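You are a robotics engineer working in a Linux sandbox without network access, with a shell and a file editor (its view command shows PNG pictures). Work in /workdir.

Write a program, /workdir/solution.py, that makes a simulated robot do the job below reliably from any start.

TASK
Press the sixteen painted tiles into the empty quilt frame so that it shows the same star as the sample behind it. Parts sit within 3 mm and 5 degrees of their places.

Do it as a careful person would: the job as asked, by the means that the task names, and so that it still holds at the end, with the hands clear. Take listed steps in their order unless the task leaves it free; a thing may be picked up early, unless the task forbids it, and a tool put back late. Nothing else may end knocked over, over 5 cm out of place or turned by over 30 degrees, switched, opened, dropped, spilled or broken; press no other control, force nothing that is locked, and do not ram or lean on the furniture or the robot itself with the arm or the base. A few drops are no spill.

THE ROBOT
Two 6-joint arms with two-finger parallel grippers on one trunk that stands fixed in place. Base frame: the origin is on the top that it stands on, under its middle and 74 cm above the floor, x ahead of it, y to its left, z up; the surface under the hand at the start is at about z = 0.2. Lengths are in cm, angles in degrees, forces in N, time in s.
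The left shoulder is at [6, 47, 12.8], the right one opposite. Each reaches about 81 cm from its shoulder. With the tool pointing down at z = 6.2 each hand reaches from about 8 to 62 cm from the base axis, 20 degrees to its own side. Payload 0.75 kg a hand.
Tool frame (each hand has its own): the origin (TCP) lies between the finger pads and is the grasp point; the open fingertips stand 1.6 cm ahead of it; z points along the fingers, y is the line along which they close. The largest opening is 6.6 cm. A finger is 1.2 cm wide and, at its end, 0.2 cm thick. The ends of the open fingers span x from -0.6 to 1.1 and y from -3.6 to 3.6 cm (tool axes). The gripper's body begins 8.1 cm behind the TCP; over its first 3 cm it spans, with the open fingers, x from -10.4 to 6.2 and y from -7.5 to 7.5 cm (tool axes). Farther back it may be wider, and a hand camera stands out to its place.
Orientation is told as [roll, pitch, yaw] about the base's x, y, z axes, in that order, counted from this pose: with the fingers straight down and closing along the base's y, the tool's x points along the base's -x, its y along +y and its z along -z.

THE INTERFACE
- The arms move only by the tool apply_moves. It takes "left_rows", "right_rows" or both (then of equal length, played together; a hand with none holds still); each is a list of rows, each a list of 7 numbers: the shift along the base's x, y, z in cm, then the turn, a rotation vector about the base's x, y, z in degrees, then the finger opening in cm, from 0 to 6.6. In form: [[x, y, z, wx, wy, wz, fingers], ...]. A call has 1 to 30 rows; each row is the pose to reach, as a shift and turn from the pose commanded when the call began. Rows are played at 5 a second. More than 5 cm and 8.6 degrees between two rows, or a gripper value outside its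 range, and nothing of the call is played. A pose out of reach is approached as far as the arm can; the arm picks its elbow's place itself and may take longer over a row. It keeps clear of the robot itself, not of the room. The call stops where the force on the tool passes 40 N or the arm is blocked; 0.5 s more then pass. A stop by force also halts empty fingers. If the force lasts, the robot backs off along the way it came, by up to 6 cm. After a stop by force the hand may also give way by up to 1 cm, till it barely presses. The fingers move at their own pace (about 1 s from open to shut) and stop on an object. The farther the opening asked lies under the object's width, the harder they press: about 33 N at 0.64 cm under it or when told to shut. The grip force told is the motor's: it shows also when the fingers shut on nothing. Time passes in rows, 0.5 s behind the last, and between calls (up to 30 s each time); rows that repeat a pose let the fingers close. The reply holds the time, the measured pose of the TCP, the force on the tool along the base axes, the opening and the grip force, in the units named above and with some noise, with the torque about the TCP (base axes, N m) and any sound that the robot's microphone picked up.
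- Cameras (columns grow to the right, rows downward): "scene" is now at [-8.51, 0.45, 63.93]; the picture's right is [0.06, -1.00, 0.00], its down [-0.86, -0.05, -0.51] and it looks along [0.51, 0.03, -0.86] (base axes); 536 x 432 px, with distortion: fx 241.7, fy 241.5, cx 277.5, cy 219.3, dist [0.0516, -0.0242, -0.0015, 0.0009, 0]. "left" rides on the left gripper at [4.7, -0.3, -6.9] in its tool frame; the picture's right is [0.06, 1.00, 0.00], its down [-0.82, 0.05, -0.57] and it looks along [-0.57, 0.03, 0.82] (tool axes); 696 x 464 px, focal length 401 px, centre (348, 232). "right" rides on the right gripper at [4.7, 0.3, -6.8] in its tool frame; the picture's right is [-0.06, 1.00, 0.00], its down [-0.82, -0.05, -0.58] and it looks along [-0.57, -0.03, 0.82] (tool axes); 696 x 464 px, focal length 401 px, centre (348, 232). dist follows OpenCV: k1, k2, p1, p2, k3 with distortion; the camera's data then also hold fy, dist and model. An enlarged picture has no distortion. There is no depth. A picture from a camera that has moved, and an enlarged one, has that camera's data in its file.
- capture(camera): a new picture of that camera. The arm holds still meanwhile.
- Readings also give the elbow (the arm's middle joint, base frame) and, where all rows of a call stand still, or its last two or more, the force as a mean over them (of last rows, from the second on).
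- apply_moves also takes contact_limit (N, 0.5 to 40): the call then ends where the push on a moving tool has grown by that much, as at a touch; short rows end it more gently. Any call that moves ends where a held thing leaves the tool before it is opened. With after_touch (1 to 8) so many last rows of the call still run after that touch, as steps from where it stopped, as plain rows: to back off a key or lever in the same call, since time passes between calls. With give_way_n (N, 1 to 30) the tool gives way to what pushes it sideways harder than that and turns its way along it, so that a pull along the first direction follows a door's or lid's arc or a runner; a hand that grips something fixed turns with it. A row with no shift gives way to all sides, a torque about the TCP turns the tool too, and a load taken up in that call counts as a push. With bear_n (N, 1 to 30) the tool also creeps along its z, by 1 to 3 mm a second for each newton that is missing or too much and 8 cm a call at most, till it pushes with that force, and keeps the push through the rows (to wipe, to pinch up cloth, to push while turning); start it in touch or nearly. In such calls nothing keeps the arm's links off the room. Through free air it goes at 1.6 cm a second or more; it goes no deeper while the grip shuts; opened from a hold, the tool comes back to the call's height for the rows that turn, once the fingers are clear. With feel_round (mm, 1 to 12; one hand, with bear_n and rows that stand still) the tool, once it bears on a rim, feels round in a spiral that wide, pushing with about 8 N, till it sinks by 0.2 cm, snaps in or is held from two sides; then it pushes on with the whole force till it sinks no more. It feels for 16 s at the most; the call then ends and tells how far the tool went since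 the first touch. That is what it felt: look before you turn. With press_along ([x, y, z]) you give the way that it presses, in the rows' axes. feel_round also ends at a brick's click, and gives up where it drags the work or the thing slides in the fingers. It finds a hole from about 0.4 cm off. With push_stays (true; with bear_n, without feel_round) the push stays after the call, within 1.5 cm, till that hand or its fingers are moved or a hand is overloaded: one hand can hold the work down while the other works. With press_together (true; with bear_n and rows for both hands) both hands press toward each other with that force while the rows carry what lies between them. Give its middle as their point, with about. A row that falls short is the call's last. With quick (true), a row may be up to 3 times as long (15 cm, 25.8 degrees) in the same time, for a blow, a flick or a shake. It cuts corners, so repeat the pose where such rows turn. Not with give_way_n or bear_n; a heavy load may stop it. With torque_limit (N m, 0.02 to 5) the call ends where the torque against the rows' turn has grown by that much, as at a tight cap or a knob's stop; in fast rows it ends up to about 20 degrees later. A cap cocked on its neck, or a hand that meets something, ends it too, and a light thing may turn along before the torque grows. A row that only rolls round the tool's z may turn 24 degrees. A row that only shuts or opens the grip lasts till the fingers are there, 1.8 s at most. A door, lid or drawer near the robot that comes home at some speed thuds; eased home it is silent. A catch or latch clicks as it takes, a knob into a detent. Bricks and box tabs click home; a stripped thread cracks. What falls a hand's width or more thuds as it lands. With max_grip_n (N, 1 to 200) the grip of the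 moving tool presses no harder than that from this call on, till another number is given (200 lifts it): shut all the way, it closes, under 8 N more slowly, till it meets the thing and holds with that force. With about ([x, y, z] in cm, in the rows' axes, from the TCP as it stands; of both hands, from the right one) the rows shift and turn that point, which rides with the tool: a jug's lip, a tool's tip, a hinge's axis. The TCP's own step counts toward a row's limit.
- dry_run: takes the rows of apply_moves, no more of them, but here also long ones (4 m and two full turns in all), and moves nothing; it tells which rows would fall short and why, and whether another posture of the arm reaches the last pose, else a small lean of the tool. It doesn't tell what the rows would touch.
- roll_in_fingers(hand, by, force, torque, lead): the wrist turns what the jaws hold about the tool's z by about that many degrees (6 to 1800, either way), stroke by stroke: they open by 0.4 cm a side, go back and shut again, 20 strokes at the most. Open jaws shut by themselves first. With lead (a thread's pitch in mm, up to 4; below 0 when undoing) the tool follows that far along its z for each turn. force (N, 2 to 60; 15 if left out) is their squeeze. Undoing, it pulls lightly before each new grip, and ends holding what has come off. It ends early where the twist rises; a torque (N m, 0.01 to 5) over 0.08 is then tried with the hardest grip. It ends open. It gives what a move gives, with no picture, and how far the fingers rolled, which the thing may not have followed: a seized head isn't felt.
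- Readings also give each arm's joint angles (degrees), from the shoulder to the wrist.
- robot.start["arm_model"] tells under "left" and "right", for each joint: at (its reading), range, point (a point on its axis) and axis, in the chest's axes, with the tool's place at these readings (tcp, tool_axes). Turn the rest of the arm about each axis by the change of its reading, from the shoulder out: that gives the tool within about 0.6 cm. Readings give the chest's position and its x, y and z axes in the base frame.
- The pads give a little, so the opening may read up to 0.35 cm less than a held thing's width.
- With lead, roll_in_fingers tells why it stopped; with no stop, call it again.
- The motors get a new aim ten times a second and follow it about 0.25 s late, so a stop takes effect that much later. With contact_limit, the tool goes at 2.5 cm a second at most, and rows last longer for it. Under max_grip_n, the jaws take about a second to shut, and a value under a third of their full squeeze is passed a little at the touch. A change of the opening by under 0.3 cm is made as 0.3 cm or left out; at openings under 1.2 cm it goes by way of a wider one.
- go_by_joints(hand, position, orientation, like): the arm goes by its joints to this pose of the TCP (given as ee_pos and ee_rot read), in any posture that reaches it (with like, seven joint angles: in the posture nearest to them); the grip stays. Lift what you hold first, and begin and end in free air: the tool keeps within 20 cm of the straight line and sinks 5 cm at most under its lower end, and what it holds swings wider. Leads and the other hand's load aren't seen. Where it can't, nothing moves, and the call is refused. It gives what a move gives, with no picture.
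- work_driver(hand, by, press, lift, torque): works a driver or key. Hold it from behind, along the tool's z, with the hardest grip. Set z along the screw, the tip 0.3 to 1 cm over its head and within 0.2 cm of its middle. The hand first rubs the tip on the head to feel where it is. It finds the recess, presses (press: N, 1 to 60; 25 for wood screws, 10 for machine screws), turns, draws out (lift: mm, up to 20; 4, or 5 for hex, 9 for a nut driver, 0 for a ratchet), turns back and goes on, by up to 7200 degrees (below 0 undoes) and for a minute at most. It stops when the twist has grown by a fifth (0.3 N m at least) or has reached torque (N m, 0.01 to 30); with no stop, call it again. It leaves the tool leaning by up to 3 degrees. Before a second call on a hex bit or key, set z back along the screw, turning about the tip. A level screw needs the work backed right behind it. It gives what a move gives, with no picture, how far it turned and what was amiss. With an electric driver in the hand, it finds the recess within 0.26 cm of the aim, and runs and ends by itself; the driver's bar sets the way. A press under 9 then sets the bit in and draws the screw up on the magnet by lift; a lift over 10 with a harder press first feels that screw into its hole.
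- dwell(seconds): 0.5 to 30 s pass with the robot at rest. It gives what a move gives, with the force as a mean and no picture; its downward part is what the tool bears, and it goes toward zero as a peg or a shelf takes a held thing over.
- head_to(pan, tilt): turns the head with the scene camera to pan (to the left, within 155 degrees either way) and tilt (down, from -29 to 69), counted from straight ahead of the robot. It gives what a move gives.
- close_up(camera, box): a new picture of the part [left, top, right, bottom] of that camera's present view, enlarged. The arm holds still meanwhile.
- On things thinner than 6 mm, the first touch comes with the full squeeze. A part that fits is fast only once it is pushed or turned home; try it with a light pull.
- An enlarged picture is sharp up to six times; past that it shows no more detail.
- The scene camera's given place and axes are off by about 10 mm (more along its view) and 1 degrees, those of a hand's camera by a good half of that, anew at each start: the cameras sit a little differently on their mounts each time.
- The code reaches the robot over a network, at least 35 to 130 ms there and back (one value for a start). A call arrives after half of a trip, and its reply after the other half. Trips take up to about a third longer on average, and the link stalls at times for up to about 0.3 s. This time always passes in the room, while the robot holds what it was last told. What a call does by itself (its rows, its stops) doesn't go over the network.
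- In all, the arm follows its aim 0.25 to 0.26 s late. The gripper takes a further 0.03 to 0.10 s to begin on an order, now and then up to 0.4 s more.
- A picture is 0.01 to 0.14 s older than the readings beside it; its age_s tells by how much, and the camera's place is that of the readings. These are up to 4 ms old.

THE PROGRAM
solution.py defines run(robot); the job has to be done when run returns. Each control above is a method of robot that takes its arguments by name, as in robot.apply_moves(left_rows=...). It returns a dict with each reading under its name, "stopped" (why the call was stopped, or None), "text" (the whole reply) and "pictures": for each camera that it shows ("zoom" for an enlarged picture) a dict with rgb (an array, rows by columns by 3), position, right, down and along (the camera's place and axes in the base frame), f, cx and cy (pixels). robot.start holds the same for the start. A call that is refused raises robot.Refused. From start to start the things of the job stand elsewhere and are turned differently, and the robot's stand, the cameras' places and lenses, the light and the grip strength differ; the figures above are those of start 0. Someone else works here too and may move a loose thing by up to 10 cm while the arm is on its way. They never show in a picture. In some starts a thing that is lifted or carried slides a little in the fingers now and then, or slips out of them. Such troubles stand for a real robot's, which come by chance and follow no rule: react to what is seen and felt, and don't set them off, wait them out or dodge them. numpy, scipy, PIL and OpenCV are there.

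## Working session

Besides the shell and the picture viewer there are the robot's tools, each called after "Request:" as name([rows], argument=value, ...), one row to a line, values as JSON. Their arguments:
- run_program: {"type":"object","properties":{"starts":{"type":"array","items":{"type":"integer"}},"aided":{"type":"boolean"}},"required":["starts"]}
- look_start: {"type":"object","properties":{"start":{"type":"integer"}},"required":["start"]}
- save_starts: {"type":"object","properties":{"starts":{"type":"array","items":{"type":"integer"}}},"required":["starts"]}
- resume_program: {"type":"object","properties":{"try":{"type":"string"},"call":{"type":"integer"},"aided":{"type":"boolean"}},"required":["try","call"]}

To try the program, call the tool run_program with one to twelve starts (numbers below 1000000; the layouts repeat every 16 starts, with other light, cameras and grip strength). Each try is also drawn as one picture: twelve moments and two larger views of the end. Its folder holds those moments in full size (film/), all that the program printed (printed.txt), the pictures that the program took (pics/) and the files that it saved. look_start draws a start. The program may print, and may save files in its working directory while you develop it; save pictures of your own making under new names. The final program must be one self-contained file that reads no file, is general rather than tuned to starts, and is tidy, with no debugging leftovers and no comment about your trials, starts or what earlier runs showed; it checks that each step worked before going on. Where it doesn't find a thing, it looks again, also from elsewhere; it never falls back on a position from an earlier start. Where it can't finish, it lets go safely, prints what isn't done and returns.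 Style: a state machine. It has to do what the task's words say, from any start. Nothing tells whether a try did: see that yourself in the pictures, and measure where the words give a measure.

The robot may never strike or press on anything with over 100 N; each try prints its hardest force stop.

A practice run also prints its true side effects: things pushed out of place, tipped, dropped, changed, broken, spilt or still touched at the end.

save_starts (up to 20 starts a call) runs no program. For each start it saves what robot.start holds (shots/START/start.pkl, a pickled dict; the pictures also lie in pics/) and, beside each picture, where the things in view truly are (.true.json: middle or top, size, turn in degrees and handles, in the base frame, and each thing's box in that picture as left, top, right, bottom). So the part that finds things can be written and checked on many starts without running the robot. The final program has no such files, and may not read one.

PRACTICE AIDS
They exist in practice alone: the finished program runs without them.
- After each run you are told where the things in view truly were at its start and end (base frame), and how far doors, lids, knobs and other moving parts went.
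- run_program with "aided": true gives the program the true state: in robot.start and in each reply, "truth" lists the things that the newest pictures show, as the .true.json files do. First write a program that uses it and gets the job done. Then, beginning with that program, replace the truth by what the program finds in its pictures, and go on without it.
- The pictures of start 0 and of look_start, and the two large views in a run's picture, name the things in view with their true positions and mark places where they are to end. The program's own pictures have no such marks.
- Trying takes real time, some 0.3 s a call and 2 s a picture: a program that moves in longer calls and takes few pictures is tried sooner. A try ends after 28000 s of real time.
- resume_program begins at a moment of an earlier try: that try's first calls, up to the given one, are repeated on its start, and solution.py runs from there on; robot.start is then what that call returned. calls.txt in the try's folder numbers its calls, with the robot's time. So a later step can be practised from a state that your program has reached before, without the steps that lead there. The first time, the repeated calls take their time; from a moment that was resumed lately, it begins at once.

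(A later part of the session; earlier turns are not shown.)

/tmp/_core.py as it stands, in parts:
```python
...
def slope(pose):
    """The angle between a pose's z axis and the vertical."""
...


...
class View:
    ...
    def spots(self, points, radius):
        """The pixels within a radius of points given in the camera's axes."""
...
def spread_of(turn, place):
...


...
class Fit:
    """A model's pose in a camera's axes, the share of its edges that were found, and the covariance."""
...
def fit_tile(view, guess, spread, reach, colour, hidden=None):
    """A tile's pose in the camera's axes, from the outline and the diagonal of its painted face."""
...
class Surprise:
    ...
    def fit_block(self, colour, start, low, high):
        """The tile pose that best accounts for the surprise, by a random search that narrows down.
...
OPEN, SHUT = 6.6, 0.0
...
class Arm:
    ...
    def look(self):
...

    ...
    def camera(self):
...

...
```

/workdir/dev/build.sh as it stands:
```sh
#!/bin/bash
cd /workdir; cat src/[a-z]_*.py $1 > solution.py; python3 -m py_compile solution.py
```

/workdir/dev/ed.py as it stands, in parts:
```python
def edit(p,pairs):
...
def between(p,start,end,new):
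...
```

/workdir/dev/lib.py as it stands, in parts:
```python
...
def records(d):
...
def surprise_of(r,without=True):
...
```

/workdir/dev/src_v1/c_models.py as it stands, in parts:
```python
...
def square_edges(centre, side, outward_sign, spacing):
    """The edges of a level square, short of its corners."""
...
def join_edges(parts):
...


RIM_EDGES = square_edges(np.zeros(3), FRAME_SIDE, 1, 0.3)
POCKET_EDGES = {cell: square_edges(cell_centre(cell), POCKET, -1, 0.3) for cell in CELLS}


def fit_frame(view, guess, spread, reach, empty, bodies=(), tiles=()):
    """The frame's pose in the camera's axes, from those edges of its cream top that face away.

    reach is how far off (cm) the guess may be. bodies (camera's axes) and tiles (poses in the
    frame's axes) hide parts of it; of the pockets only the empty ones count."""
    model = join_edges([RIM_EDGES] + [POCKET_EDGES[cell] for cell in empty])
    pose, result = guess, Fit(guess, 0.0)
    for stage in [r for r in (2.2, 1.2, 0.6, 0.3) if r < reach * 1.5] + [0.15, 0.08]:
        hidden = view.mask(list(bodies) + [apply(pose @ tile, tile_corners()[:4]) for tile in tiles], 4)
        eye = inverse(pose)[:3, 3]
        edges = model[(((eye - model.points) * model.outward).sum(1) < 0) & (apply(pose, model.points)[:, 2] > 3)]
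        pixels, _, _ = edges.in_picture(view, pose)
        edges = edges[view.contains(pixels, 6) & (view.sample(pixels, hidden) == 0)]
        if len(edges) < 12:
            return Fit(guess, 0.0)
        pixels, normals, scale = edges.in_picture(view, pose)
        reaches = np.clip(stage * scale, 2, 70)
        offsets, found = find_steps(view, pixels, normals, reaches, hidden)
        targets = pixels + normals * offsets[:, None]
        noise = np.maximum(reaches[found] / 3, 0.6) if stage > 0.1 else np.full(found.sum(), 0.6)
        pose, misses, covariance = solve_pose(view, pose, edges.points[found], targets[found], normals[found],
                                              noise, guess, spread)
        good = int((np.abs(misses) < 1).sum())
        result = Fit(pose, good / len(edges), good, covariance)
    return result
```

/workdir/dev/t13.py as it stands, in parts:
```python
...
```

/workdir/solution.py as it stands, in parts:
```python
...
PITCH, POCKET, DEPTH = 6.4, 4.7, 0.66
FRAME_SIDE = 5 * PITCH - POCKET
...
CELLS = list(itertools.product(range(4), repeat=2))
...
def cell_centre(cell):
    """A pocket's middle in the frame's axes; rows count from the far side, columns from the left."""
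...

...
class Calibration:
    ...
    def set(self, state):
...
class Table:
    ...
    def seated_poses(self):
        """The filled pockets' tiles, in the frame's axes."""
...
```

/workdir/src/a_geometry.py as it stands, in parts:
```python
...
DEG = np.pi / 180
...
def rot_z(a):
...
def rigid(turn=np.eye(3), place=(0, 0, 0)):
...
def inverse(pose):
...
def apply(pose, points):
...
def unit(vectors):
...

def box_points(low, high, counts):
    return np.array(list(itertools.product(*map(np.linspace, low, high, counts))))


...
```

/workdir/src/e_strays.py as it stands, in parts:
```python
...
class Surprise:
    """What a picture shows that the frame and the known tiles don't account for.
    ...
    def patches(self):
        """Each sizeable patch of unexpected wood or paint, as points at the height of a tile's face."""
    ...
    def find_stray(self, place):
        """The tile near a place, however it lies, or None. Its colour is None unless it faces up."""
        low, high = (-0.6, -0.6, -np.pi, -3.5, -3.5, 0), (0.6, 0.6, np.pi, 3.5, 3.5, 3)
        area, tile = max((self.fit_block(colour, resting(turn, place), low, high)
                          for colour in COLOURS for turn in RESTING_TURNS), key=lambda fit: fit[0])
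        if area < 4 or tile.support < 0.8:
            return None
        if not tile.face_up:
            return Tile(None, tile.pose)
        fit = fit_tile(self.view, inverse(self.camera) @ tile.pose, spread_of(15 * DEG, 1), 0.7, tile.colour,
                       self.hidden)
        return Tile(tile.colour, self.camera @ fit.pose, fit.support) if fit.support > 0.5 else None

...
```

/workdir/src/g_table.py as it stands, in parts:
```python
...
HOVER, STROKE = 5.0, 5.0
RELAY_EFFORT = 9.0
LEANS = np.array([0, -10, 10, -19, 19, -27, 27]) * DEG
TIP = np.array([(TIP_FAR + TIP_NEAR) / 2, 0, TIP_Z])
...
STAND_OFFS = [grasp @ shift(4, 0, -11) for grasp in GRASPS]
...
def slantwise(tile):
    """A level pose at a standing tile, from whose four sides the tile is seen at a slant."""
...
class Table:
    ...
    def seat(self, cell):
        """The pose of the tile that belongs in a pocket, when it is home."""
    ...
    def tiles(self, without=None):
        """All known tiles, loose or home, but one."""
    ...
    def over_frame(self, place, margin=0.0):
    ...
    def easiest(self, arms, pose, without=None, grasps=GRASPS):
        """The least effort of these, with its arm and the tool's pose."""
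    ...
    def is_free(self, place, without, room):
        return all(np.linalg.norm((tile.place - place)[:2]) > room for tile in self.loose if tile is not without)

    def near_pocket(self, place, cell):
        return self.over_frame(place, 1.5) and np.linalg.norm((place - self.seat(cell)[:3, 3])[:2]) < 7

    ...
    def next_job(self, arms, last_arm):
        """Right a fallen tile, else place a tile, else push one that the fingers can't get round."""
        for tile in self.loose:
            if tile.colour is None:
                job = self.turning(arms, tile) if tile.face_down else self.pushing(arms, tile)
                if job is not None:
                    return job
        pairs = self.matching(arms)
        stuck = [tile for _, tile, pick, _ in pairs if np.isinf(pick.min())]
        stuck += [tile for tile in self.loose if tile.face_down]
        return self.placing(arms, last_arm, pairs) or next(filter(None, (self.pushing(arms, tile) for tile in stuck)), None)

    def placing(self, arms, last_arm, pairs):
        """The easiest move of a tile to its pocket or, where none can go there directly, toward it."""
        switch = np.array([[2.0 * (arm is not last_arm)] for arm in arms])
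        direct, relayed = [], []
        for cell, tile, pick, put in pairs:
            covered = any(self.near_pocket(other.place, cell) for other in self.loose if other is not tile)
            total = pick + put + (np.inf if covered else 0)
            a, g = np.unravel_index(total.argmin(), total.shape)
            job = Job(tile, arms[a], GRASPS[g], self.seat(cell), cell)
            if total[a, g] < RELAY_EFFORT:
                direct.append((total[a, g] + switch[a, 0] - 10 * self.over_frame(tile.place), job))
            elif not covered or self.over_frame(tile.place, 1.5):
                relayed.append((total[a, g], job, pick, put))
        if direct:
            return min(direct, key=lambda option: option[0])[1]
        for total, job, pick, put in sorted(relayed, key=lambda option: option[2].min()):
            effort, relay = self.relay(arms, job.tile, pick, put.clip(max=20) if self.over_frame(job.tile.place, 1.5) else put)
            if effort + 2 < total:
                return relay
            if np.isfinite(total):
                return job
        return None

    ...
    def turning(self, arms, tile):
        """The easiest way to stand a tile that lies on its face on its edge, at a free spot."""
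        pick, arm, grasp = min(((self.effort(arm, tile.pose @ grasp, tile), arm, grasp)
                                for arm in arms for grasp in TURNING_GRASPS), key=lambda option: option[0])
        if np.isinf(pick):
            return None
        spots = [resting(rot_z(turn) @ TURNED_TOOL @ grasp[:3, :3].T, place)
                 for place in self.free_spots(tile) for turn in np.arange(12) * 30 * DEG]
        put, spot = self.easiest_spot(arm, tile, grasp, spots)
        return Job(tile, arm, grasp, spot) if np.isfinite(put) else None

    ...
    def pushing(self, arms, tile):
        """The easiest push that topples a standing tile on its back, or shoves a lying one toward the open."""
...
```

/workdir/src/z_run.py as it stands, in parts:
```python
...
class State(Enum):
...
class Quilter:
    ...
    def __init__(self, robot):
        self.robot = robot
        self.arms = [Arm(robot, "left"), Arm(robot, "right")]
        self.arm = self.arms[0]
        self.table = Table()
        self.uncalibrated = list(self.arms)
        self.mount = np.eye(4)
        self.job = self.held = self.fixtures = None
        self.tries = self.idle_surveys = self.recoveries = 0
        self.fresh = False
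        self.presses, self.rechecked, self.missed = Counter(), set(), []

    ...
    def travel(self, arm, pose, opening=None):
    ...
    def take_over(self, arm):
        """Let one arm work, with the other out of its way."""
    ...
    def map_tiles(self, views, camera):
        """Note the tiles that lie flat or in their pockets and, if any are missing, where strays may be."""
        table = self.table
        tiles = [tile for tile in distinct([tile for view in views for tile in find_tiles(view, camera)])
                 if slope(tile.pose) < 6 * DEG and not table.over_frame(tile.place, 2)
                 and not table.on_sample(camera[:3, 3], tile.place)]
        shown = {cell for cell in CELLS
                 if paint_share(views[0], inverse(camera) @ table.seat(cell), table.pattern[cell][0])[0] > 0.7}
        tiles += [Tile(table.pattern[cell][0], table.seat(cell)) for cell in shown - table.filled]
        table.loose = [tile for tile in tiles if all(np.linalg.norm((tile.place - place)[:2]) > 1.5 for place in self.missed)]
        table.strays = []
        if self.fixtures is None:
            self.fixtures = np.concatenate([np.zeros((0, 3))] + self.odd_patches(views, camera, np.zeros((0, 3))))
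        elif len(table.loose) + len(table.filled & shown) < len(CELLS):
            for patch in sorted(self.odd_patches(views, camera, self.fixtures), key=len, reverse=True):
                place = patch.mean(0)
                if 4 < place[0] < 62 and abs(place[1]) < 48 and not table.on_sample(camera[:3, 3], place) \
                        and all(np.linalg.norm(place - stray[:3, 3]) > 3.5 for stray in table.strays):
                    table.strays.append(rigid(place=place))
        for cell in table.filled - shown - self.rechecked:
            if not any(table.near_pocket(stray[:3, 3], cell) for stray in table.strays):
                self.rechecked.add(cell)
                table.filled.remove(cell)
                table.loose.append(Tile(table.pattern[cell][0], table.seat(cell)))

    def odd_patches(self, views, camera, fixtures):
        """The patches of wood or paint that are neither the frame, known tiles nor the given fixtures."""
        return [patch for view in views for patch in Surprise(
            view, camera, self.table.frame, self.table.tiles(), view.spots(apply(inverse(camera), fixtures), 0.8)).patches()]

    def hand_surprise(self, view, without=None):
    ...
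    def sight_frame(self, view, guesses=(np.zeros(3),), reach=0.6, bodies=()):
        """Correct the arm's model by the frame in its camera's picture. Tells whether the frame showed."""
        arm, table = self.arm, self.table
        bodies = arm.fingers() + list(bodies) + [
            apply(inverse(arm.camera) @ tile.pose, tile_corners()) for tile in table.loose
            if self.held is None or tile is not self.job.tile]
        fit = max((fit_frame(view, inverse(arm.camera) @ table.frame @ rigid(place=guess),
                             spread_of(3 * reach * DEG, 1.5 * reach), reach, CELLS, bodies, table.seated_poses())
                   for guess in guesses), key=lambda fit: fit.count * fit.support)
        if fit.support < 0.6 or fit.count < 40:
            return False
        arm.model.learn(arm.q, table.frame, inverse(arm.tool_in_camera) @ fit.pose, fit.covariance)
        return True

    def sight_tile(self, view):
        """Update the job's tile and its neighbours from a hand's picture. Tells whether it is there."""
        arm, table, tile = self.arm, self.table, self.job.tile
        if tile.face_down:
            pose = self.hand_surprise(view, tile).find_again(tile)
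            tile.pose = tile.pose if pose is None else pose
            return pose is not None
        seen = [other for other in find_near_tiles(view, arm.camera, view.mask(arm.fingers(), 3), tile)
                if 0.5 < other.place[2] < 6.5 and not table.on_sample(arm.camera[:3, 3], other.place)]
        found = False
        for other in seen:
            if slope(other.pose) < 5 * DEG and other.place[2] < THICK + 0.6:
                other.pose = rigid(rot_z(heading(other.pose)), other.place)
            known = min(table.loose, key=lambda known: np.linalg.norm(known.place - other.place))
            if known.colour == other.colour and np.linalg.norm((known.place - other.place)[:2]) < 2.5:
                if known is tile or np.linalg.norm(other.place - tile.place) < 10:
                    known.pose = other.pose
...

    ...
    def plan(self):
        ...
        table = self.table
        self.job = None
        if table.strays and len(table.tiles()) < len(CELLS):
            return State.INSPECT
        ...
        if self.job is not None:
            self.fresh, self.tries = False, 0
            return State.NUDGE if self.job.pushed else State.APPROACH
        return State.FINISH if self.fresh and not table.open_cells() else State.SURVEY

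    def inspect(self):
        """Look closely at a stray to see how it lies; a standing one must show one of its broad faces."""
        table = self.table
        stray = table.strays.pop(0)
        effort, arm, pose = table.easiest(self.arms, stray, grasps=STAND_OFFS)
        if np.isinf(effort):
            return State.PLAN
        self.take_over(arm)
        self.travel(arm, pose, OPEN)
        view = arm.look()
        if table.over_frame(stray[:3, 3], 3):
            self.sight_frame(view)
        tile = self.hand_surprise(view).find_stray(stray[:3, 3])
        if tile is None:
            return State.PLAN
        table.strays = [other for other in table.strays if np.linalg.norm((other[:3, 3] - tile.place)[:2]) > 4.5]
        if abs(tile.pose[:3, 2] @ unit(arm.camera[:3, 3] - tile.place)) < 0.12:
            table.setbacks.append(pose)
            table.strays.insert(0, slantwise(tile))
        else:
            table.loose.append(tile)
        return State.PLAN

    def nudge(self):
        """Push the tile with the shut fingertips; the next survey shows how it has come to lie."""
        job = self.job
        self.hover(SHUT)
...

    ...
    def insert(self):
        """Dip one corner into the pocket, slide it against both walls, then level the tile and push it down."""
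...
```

```bash
cd /workdir; cat dev/ed.py; cat > /tmp/e1.py <<'EOF'
exec(open('/workdir/dev/ed.py').read())
between('/workdir/src/z_run.py','    def inspect(self):','    def nudge(self):','''    def inspect(self):
        """Look closely at a stray to see how it lies; a standing one must show one of its broad faces."""
        table = self.table
        stray = table.strays.pop(0)
        effort, arm, pose = table.easiest(self.arms, stray, grasps=STAND_OFFS)
        if np.isinf(effort):
            return State.PLAN
        self.take_over(arm)
        self.travel(arm, pose, OPEN)
        view, place = arm.look(), stray[:3, 3]
        if table.over_frame(place, 3):
            self.sight_frame(view)
        surprise = self.hand_surprise(view)
        tile = surprise.find_stray(place)
        if tile is not None and abs(tile.pose[:3, 2] @ unit(arm.camera[:3, 3] - tile.place)) > 0.25:
            table.strays = [other for other in table.strays if level_distance(other[:3, 3], tile.place) > 4.5]
            table.loose.append(tile)
            return State.PLAN
        table.setbacks.append(pose)
        self.tries += 1
        if self.tries > 3 or not any(level_distance(patch.mean(0), place) < 5 for patch in surprise.patches()):
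            return State.PLAN
        table.strays.insert(0, stray @ rigid(rot_z(60 * DEG)) if tile is None else slantwise(tile))
        return State.INSPECT

''')
edit('/workdir/src/z_run.py',[
("""        self.job = None
        if table.strays and""","""        self.job, self.tries = None, 0
        if table.strays and"""),
("            self.fresh, self.tries = False, 0\n","            self.fresh = False\n"),
("if 4 < place[0] < 62 and abs(place[1]) < 48 and","if 4 < place[0] < 62 and abs(place[1]) < 56 and"),
("""        table.loose = [tile for tile in tiles if all(np.linalg.norm((tile.place - place)[:2]) > 1.5 for place in self.missed)]""",
 """        table.loose = [tile for tile in tiles if all(level_distance(tile.place, place) > 1.5 for place in self.missed)]"""),
("np.linalg.norm((known.place - other.place)[:2]) < 2.5","level_distance(known.place, other.place) < 2.5"),
("""        return [patch for view in views for patch in Surprise(
            view, camera, self.table.frame, self.table.tiles(), view.spots(apply(inverse(camera), fixtures), 0.8)).patches()]
""","""        frame, tiles, fixtures = self.table.frame, self.table.tiles(), apply(inverse(camera), fixtures)
        return [patch for view in views
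                for patch in Surprise(view, camera, frame, tiles, view.spots(fixtures, 0.8)).patches()]
"""),
])
edit('/workdir/src/a_geometry.py',[("def box_points(low, high, counts):",'''def level_distance(one, other):
    return np.hypot(*(one - other)[:2])


def box_points(low, high, counts):''')])
edit('/workdir/src/g_table.py',[
("np.linalg.norm((tile.place - place)[:2]) > room","level_distance(tile.place, place) > room"),
("np.linalg.norm((place - self.seat(cell)[:3, 3])[:2]) < 7","level_distance(place, self.seat(cell)[:3, 3]) < 7"),
("        if np.isinf(pick):\n            return None\n","        if pick > HOPELESS_EFFORT:\n            return None\n"),
("RELAY_EFFORT = 9.0\n","RELAY_EFFORT, HOPELESS_EFFORT = 9.0, 18.0\n"),
("""        stuck = [tile for _, tile, pick, _ in pairs if np.isinf(pick.min())]
        stuck += [tile for tile in self.loose if tile.face_down]
        return self.placing(arms, last_arm, pairs) or next(filter(None, (self.pushing(arms, tile) for tile in stuck)), None)
""","""        stuck = [tile for _, tile, pick, _ in pairs if np.isinf(pick.min())]
        pushes = (self.pushing(arms, tile) for tile in stuck + [tile for tile in self.loose if tile.face_down])
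        return self.placing(arms, last_arm, pairs) or next(filter(None, pushes), None)
"""),
("""            effort, relay = self.relay(arms, job.tile, pick, put.clip(max=20) if self.over_frame(job.tile.place, 1.5) else put)
""","""            in_the_way = self.over_frame(job.tile.place, 1.5)
            effort, relay = self.relay(arms, job.tile, pick, put.clip(max=20) if in_the_way else put)
"""),
])
edit('/workdir/src/e_strays.py',[
("""        fit = fit_tile(self.view, inverse(self.camera) @ tile.pose, spread_of(15 * DEG, 1), 0.7, tile.colour,
                       self.hidden)
""","""        fit = Fit(inverse(self.camera) @ tile.pose, 0.0)
        for reach in (0.7, 1.2, 0.7):
            other = fit_tile(self.view, fit.pose, spread_of(15 * DEG, 1), reach, tile.colour, self.hidden)
            fit = max(fit, other, key=lambda fit: fit.support)
""")])
EOF
python3 /tmp/e1.py; dev/build.sh; awk 'length>120{print FILENAME": "FNR}' src/*.py; time python3 dev/t13.py all runs/018_start40
```

```text
def edit(p,pairs):
    s=open(p).read()
    for a,b in pairs:
        assert s.count(a)==1,(p,a,s.count(a))
        s=s.replace(a,b)
    open(p,'w').write(s)
def between(p,start,end,new):
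    s=open(p).read(); i=s.index(start); j=s.index(end,i); open(p,'w').write(s[:i]+new+s[j:])
real	0m55.299s
user	0m54.065s
sys	0m0.538s
```

View /workdir/dev/a.png

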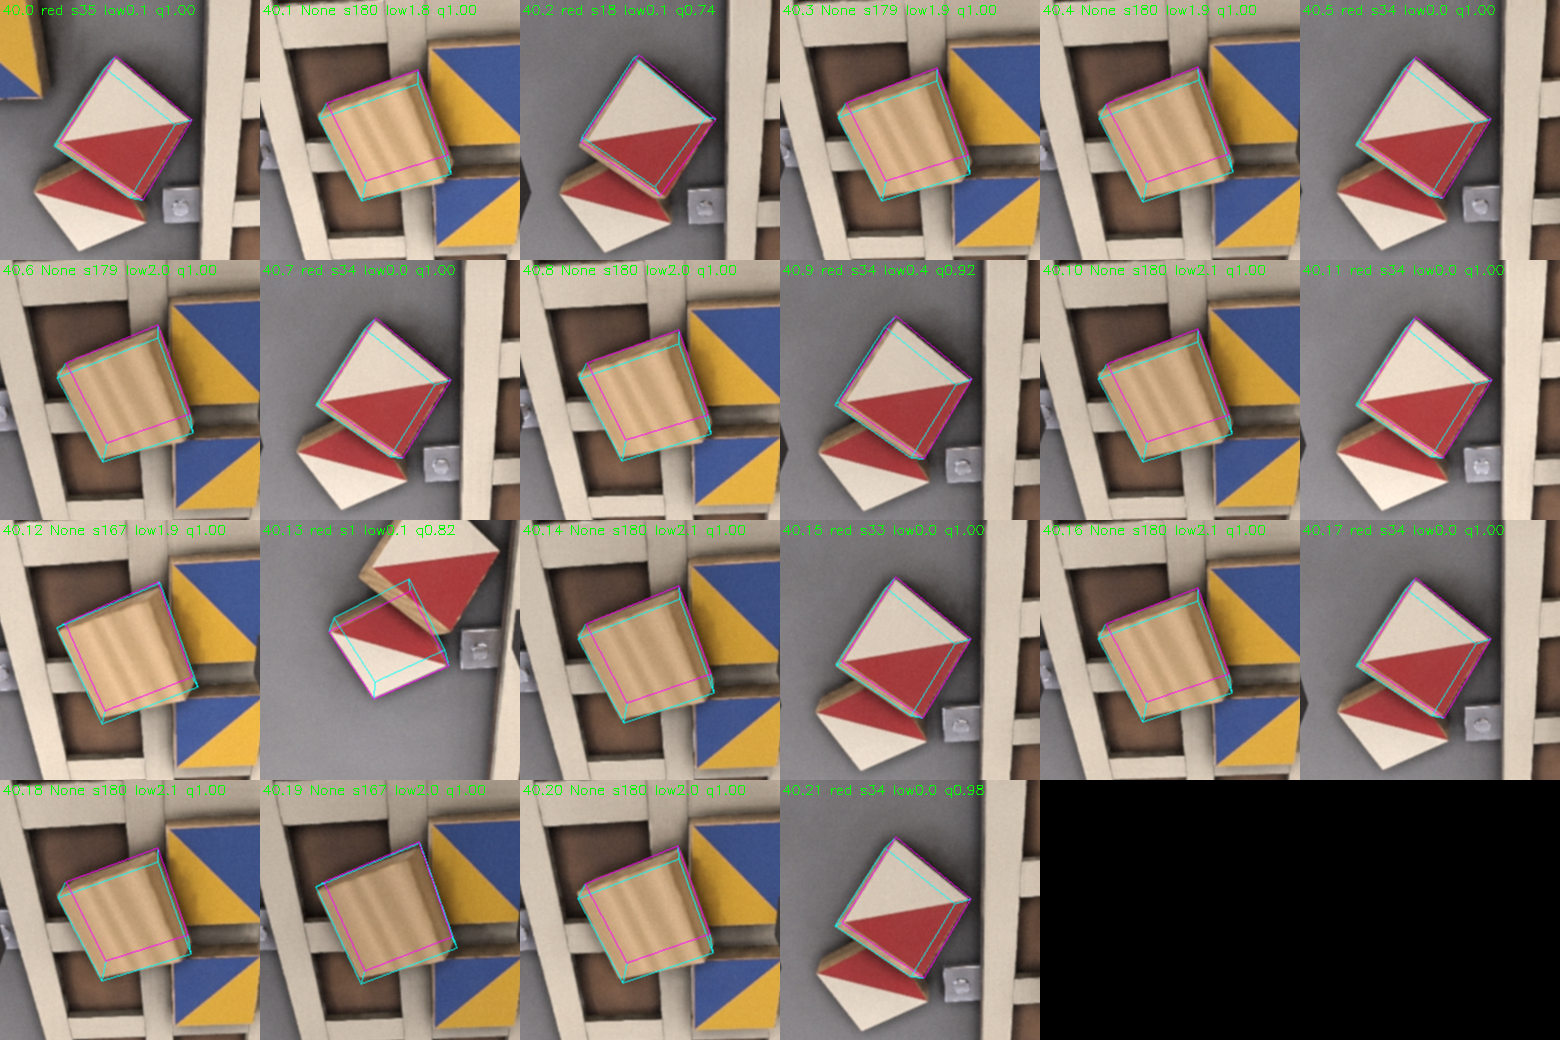

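```bash
cd /workdir; cat > dev/t14.py <<'EOF'
exec(open('/workdir/dev/lib.py').read())
for d in sys.argv[1:]:
    for r in records(d):
        if r['kind']=='hand_surprise' and r['state']!='inspect':
            v,T,me,su=surprise_of(r)
            b=np.array([0.1, 0.1, 0.3, 1.5, 1.5, 0.8]); area,seen=su.fit_block('red',me.pose,-b,b)
            b=np.array([0.3, 0.3, 0.3, 1.5, 1.5, 0.8]); area2,seen2=su.fit_block('red',me.pose,-b,b)
            print(d[-2:],r['state'],r['call'],f'was {slope(me.pose)/DEG:.0f} z{me.place[2]:.1f} area {area:.1f} sup {seen.support:.2f} slope {slope(seen.pose)/DEG:.0f} z{seen.place[2]:.1f} | {area2:.1f} slope {slope(seen2.pose)/DEG:.0f} z{seen2.place[2]:.1f}')
EOF
python3 dev/t14.py runs/018_start*
```

```text
33 approach 146 was 180 z0.0 area 22.1 sup 1.00 slope 180 z0.1 | 22.2 slope 180 z0.1
33 grip 150 was 180 z0.1 area 21.7 sup 1.00 slope 180 z0.1 | 21.7 slope 180 z0.1
33 approach 527 was 180 z0.0 area 21.9 sup 1.00 slope 180 z0.1 | 21.9 slope 180 z0.1
33 grip 531 was 180 z0.1 area 21.6 sup 1.00 slope 180 z0.1 | 21.6 slope 180 z0.1
35 approach 258 was 180 z0.0 area 21.8 sup 1.00 slope 180 z0.1 | 21.8 slope 180 z0.1
35 grip 262 was 180 z0.2 area 21.5 sup 1.00 slope 180 z0.2 | 21.5 slope 180 z0.2
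40 approach 155 was 180 z1.4 area 21.6 sup 1.00 slope 180 z2.2 | 21.6 slope 180 z2.2
40 grip 159 was 178 z2.3 area 19.3 sup 1.00 slope 178 z2.4 | 19.3 slope 177 z2.4
40 approach 173 was 180 z1.4 area 21.3 sup 1.00 slope 180 z2.2 | 21.3 slope 180 z2.2
40 grip 177 was 179 z2.3 area 18.9 sup 1.00 slope 179 z2.4 | 19.0 slope 178 z2.4
40 approach 190 was 180 z1.5 area 21.2 sup 1.00 slope 179 z2.3 | 21.2 slope 180 z2.2
40 approach 205 was 178 z1.5 area 21.4 sup 1.00 slope 178 z2.3 | 21.4 slope 178 z2.3
40 grip 209 was 178 z2.3 area 19.4 sup 1.00 slope 178 z2.4 | 19.4 slope 178 z2.4
40 approach 221 was 180 z1.5 area 21.3 sup 1.00 slope 180 z2.3 | 21.3 slope 178 z2.3
40 approach 236 was 175 z1.6 area 23.9 sup 1.00 slope 175 z2.4 | 23.9 slope 175 z2.4
40 grip 240 was 175 z2.1 area 22.3 sup 1.00 slope 175 z2.3 | 22.3 slope 175 z2.2
40 approach 253 was 178 z1.6 area 23.9 sup 1.00 slope 178 z2.4 | 23.9 slope 178 z2.4
40 grip 257 was 178 z2.3 area 21.0 sup 1.00 slope 178 z2.3 | 21.0 slope 178 z2.3
40 approach 272 was 168 z2.4 area 21.2 sup 1.00 slope 168 z2.6 | 21.2 slope 168 z2.5
40 approach 284 was 177 z1.6 area 23.9 sup 1.00 slope 176 z2.4 | 23.9 slope 177 z2.4
40 grip 288 was 177 z2.2 area 22.1 sup 1.00 slope 177 z2.3 | 22.1 slope 177 z2.3
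40 approach 301 was 174 z1.3 area 22.8 sup 1.00 slope 174 z2.1 | 22.8 slope 174 z2.1
40 grip 305 was 174 z2.1 area 20.9 sup 1.00 slope 174 z2.4 | 20.9 slope 174 z2.4
40 approach 316 was 180 z1.4 area 21.5 sup 1.00 slope 180 z2.2 | 21.5 slope 180 z2.2
40 grip 320 was 179 z2.2 area 19.6 sup 1.00 slope 179 z2.3 | 19.6 slope 179 z2.3
40 approach 335 was 180 z1.6 area 21.3 sup 1.00 slope 178 z2.3 | 21.4 slope 180 z2.3
40 grip 339 was 180 z2.3 area 19.3 sup 1.00 slope 180 z2.3 | 19.3 slope 179 z2.4
42 approach 117 was 177 z0.9 area 19.4 sup 1.00 slope 176 z1.2 | 19.4 slope 176 z1.1
42 grip 121 was 177 z1.2 area 18.7 sup 1.00 slope 176 z1.2 | 18.7 slope 177 z1.2
42 approach 138 was 176 z0.7 area 19.1 sup 1.00 slope 176 z1.0 | 19.1 slope 176 z0.9
42 grip 142 was 176 z1.1 area 17.4 sup 1.00 slope 176 z1.1 | 17.4 slope 176 z1.0
42 approach 157 was 180 z0.0 area 21.7 sup 1.00 slope 180 z0.0 | 21.7 slope 180 z0.0
42 grip 161 was 180 z0.2 area 21.2 sup 1.00 slope 180 z0.2 | 21.1 slope 180 z0.2
42 approach 742 was 178 z2.7 area 22.6 sup 1.00 slope 178 z3.0 | 22.7 slope 178 z3.0
42 grip 746 was 178 z3.0 area 21.1 sup 1.00 slope 178 z3.1 | 21.1 slope 177 z3.1
44 approach 64 was 175 z1.4 area 17.8 sup 1.00 slope 175 z0.7 | 17.8 slope 175 z0.7
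44 approach 67 was 175 z0.7 area 19.9 sup 1.00 slope 175 z0.6 | 19.9 slope 175 z0.6
44 grip 71 was 175 z0.6 area 20.0 sup 1.00 slope 176 z0.5 | 20.0 slope 175 z0.5
44 approach 612 was 180 z0.0 area 21.6 sup 1.00 slope 180 z0.1 | 21.6 slope 180 z0.1
44 grip 616 was 180 z0.1 area 21.3 sup 1.00 slope 180 z0.1 | 21.3 slope 180 z0.1
46 approach 449 was 180 z0.0 area 22.0 sup 1.00 slope 180 z0.1 | 22.0 slope 180 z0.2
46 grip 453 was 180 z0.2 area 21.5 sup 1.00 slope 180 z0.2 | 21.5 slope 180 z0.2
46 approach 671 was 180 z-0.0 area 21.8 sup 1.00 slope 180 z0.2 | 21.8 slope 180 z0.1
46 grip 675 was 180 z0.1 area 21.7 sup 1.00 slope 180 z0.1 | 21.8 slope 180 z0.1
```

```bash
cd /workdir; dev/build.sh; python3 - <<'EOF'
import ast,re,collections
s=open('solution.py').read(); t=ast.parse(s)
words=collections.Counter(re.findall(r'\w+',s))
defs=set()
for n in ast.walk(t):
    if isinstance(n,(ast.FunctionDef,ast.ClassDef)): defs.add(n.name)
    if isinstance(n,ast.Name) and isinstance(n.ctx,ast.Store): defs.add(n.id)
    if isinstance(n,ast.Attribute) and isinstance(n.ctx,ast.Store): defs.add(n.attr)
    if isinstance(n,ast.alias): defs.add((n.asname or n.name).split('.')[0])
print('once:',[d for d in defs if words[d]<2])
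for f in ast.walk(t):
    if isinstance(f,ast.FunctionDef):
        st={n.id for n in ast.walk(f) if isinstance(n,ast.Name) and isinstance(n.ctx,ast.Store)}|{a.arg for a in f.args.args}
        ld={n.id for n in ast.walk(f) if isinstance(n,ast.Name) and isinstance(n.ctx,ast.Load)}
        u=st-ld-{'_','self'}
        if u: print(f.name,u)
print(len(s.split('\n')), max(map(len,s.split('\n'))))
print([ (i+1) for i,l in enumerate(s.split('\n')) if l.startswith('# ---')])
EOF
grep -n -B3 -A2 '^# ---' solution.py | head -80; grep -n "fit_frame(" solution.py
```

```text
once: ['approach', 'carry', 'finish', '__getitem__', 'press', 'calibrate', '__len__', 'release', 'nudge', 'recover', 'inspect']
1839 120
[29, 129, 279, 635, 765, 1002, 1305]
26-TOOL_DOWN = np.diag([-1.0, 1, -1])
27-
28-
29:# ---------------------------------------------------------------- geometry
30-
31-def rot_x(a):
--
126-    return shift(z=-apply(pose, tile_corners())[:, 2].min()) @ pose
127-
128-
129:# ---------------------------------------------------------------- pictures and edge fitting
130-
131-class View:
--
276-    covariance: np.ndarray = field(default_factory=lambda: np.eye(6))
277-
278-
279:# ---------------------------------------------------------------- fingers, frame and tiles in a picture
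280-
281-TIP_Z, TIP_FAR, TIP_NEAR, TIP_THICK = 1.64, -0.175, 0.82, 0.2
--
632-    return pattern, camera @ from_vector(np.r_[turn.ravel(), place.ravel()])
633-
634-
635:# ---------------------------------------------------------------- strays: tiles that have fallen anyhow
636-
637-SURFACES = COLOURS + ("yellow", "wood", "cream")
--
762-        return seen.pose if area > 10 and seen.support > 0.8 else None
763-
764-
765:# ---------------------------------------------------------------- the arms
766-
767-OPEN, SHUT = 6.6, 0.0
--
999-        return finger_bodies(self.tool_in_camera, self.width)
1000-
1001-
1002:# ---------------------------------------------------------------- the table, and what to move where
1003-
1004-GRIP_DEPTH = 1.0
--
1302-    return poses or [goal]
1303-
1304-
1305:# ---------------------------------------------------------------- the state machine
1306-
1307-HEAD_POSES = [(0, 55), (0, 62), (12, 50), (-12, 50)]
348:def fit_frame(view, guess, spread, reach, empty, bodies=(), tiles=()):
1412:            fit = fit_frame(view, inverse(view.pose) @ guess, spread_of(1.5 * DEG, 1.5), 1.0, CELLS)
1421:        fit = fit_frame(view, inverse(camera) @ table.frame, spread_of(0.5 * DEG, 0.5), 0.45, CELLS,
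1466:        fit = max((fit_frame(view, inverse(arm.camera) @ table.frame @ rigid(place=guess),
```

```bash
cd /workdir; cat > /tmp/e2.py <<'EOF'
exec(open('/workdir/dev/ed.py').read())
edit('/workdir/src/c_models.py',[
("""RIM_EDGES = square_edges(np.zeros(3), FRAME_SIDE, 1, 0.3)
POCKET_EDGES = {cell: square_edges(cell_centre(cell), POCKET, -1, 0.3) for cell in CELLS}
""","""FRAME_EDGES = join_edges([square_edges(np.zeros(3), FRAME_SIDE, 1, 0.3)]
                         + [square_edges(cell_centre(cell), POCKET, -1, 0.3) for cell in CELLS])
"""),
("def fit_frame(view, guess, spread, reach, empty, bodies=(), tiles=()):","def fit_frame(view, guess, spread, reach, bodies=(), tiles=()):"),
("""    frame's axes) hide parts of it; of the pockets only the empty ones count.\"\"\"
    model = join_edges([RIM_EDGES] + [POCKET_EDGES[cell] for cell in empty])
""","""    frame's axes) hide parts of it.\"\"\"
"""),
("""        eye = inverse(pose)[:3, 3]
        edges = model[(((eye - model.points) * model.outward).sum(1) < 0) & (apply(pose, model.points)[:, 2] > 3)]
""","""        away = ((inverse(pose)[:3, 3] - FRAME_EDGES.points) * FRAME_EDGES.outward).sum(1) < 0
        edges = FRAME_EDGES[away & (apply(pose, FRAME_EDGES.points)[:, 2] > 3)]
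"""),
])
edit('/workdir/src/z_run.py',[
("spread_of(1.5 * DEG, 1.5), 1.0, CELLS)","spread_of(1.5 * DEG, 1.5), 1.0)"),
("""spread_of(0.5 * DEG, 0.5), 0.45, CELLS,
                        tiles=table.seated_poses())""","spread_of(0.5 * DEG, 0.5), 0.45, (), table.seated_poses())"),
("reach, CELLS, bodies, table.seated_poses())","reach, bodies, table.seated_poses())"),
])
EOF
python3 /tmp/e2.py; grep -n "RIM_EDGES\|POCKET_EDGES" src/*.py; dev/build.sh; awk 'length>120{print FILENAME": "FNR}' src/*.py; md5sum solution.py; cp solution.py dev/solution_v2_clean.py
```

```text
e13b41c5f5b98fe70ccad44a2edbe9c0  solution.py
```

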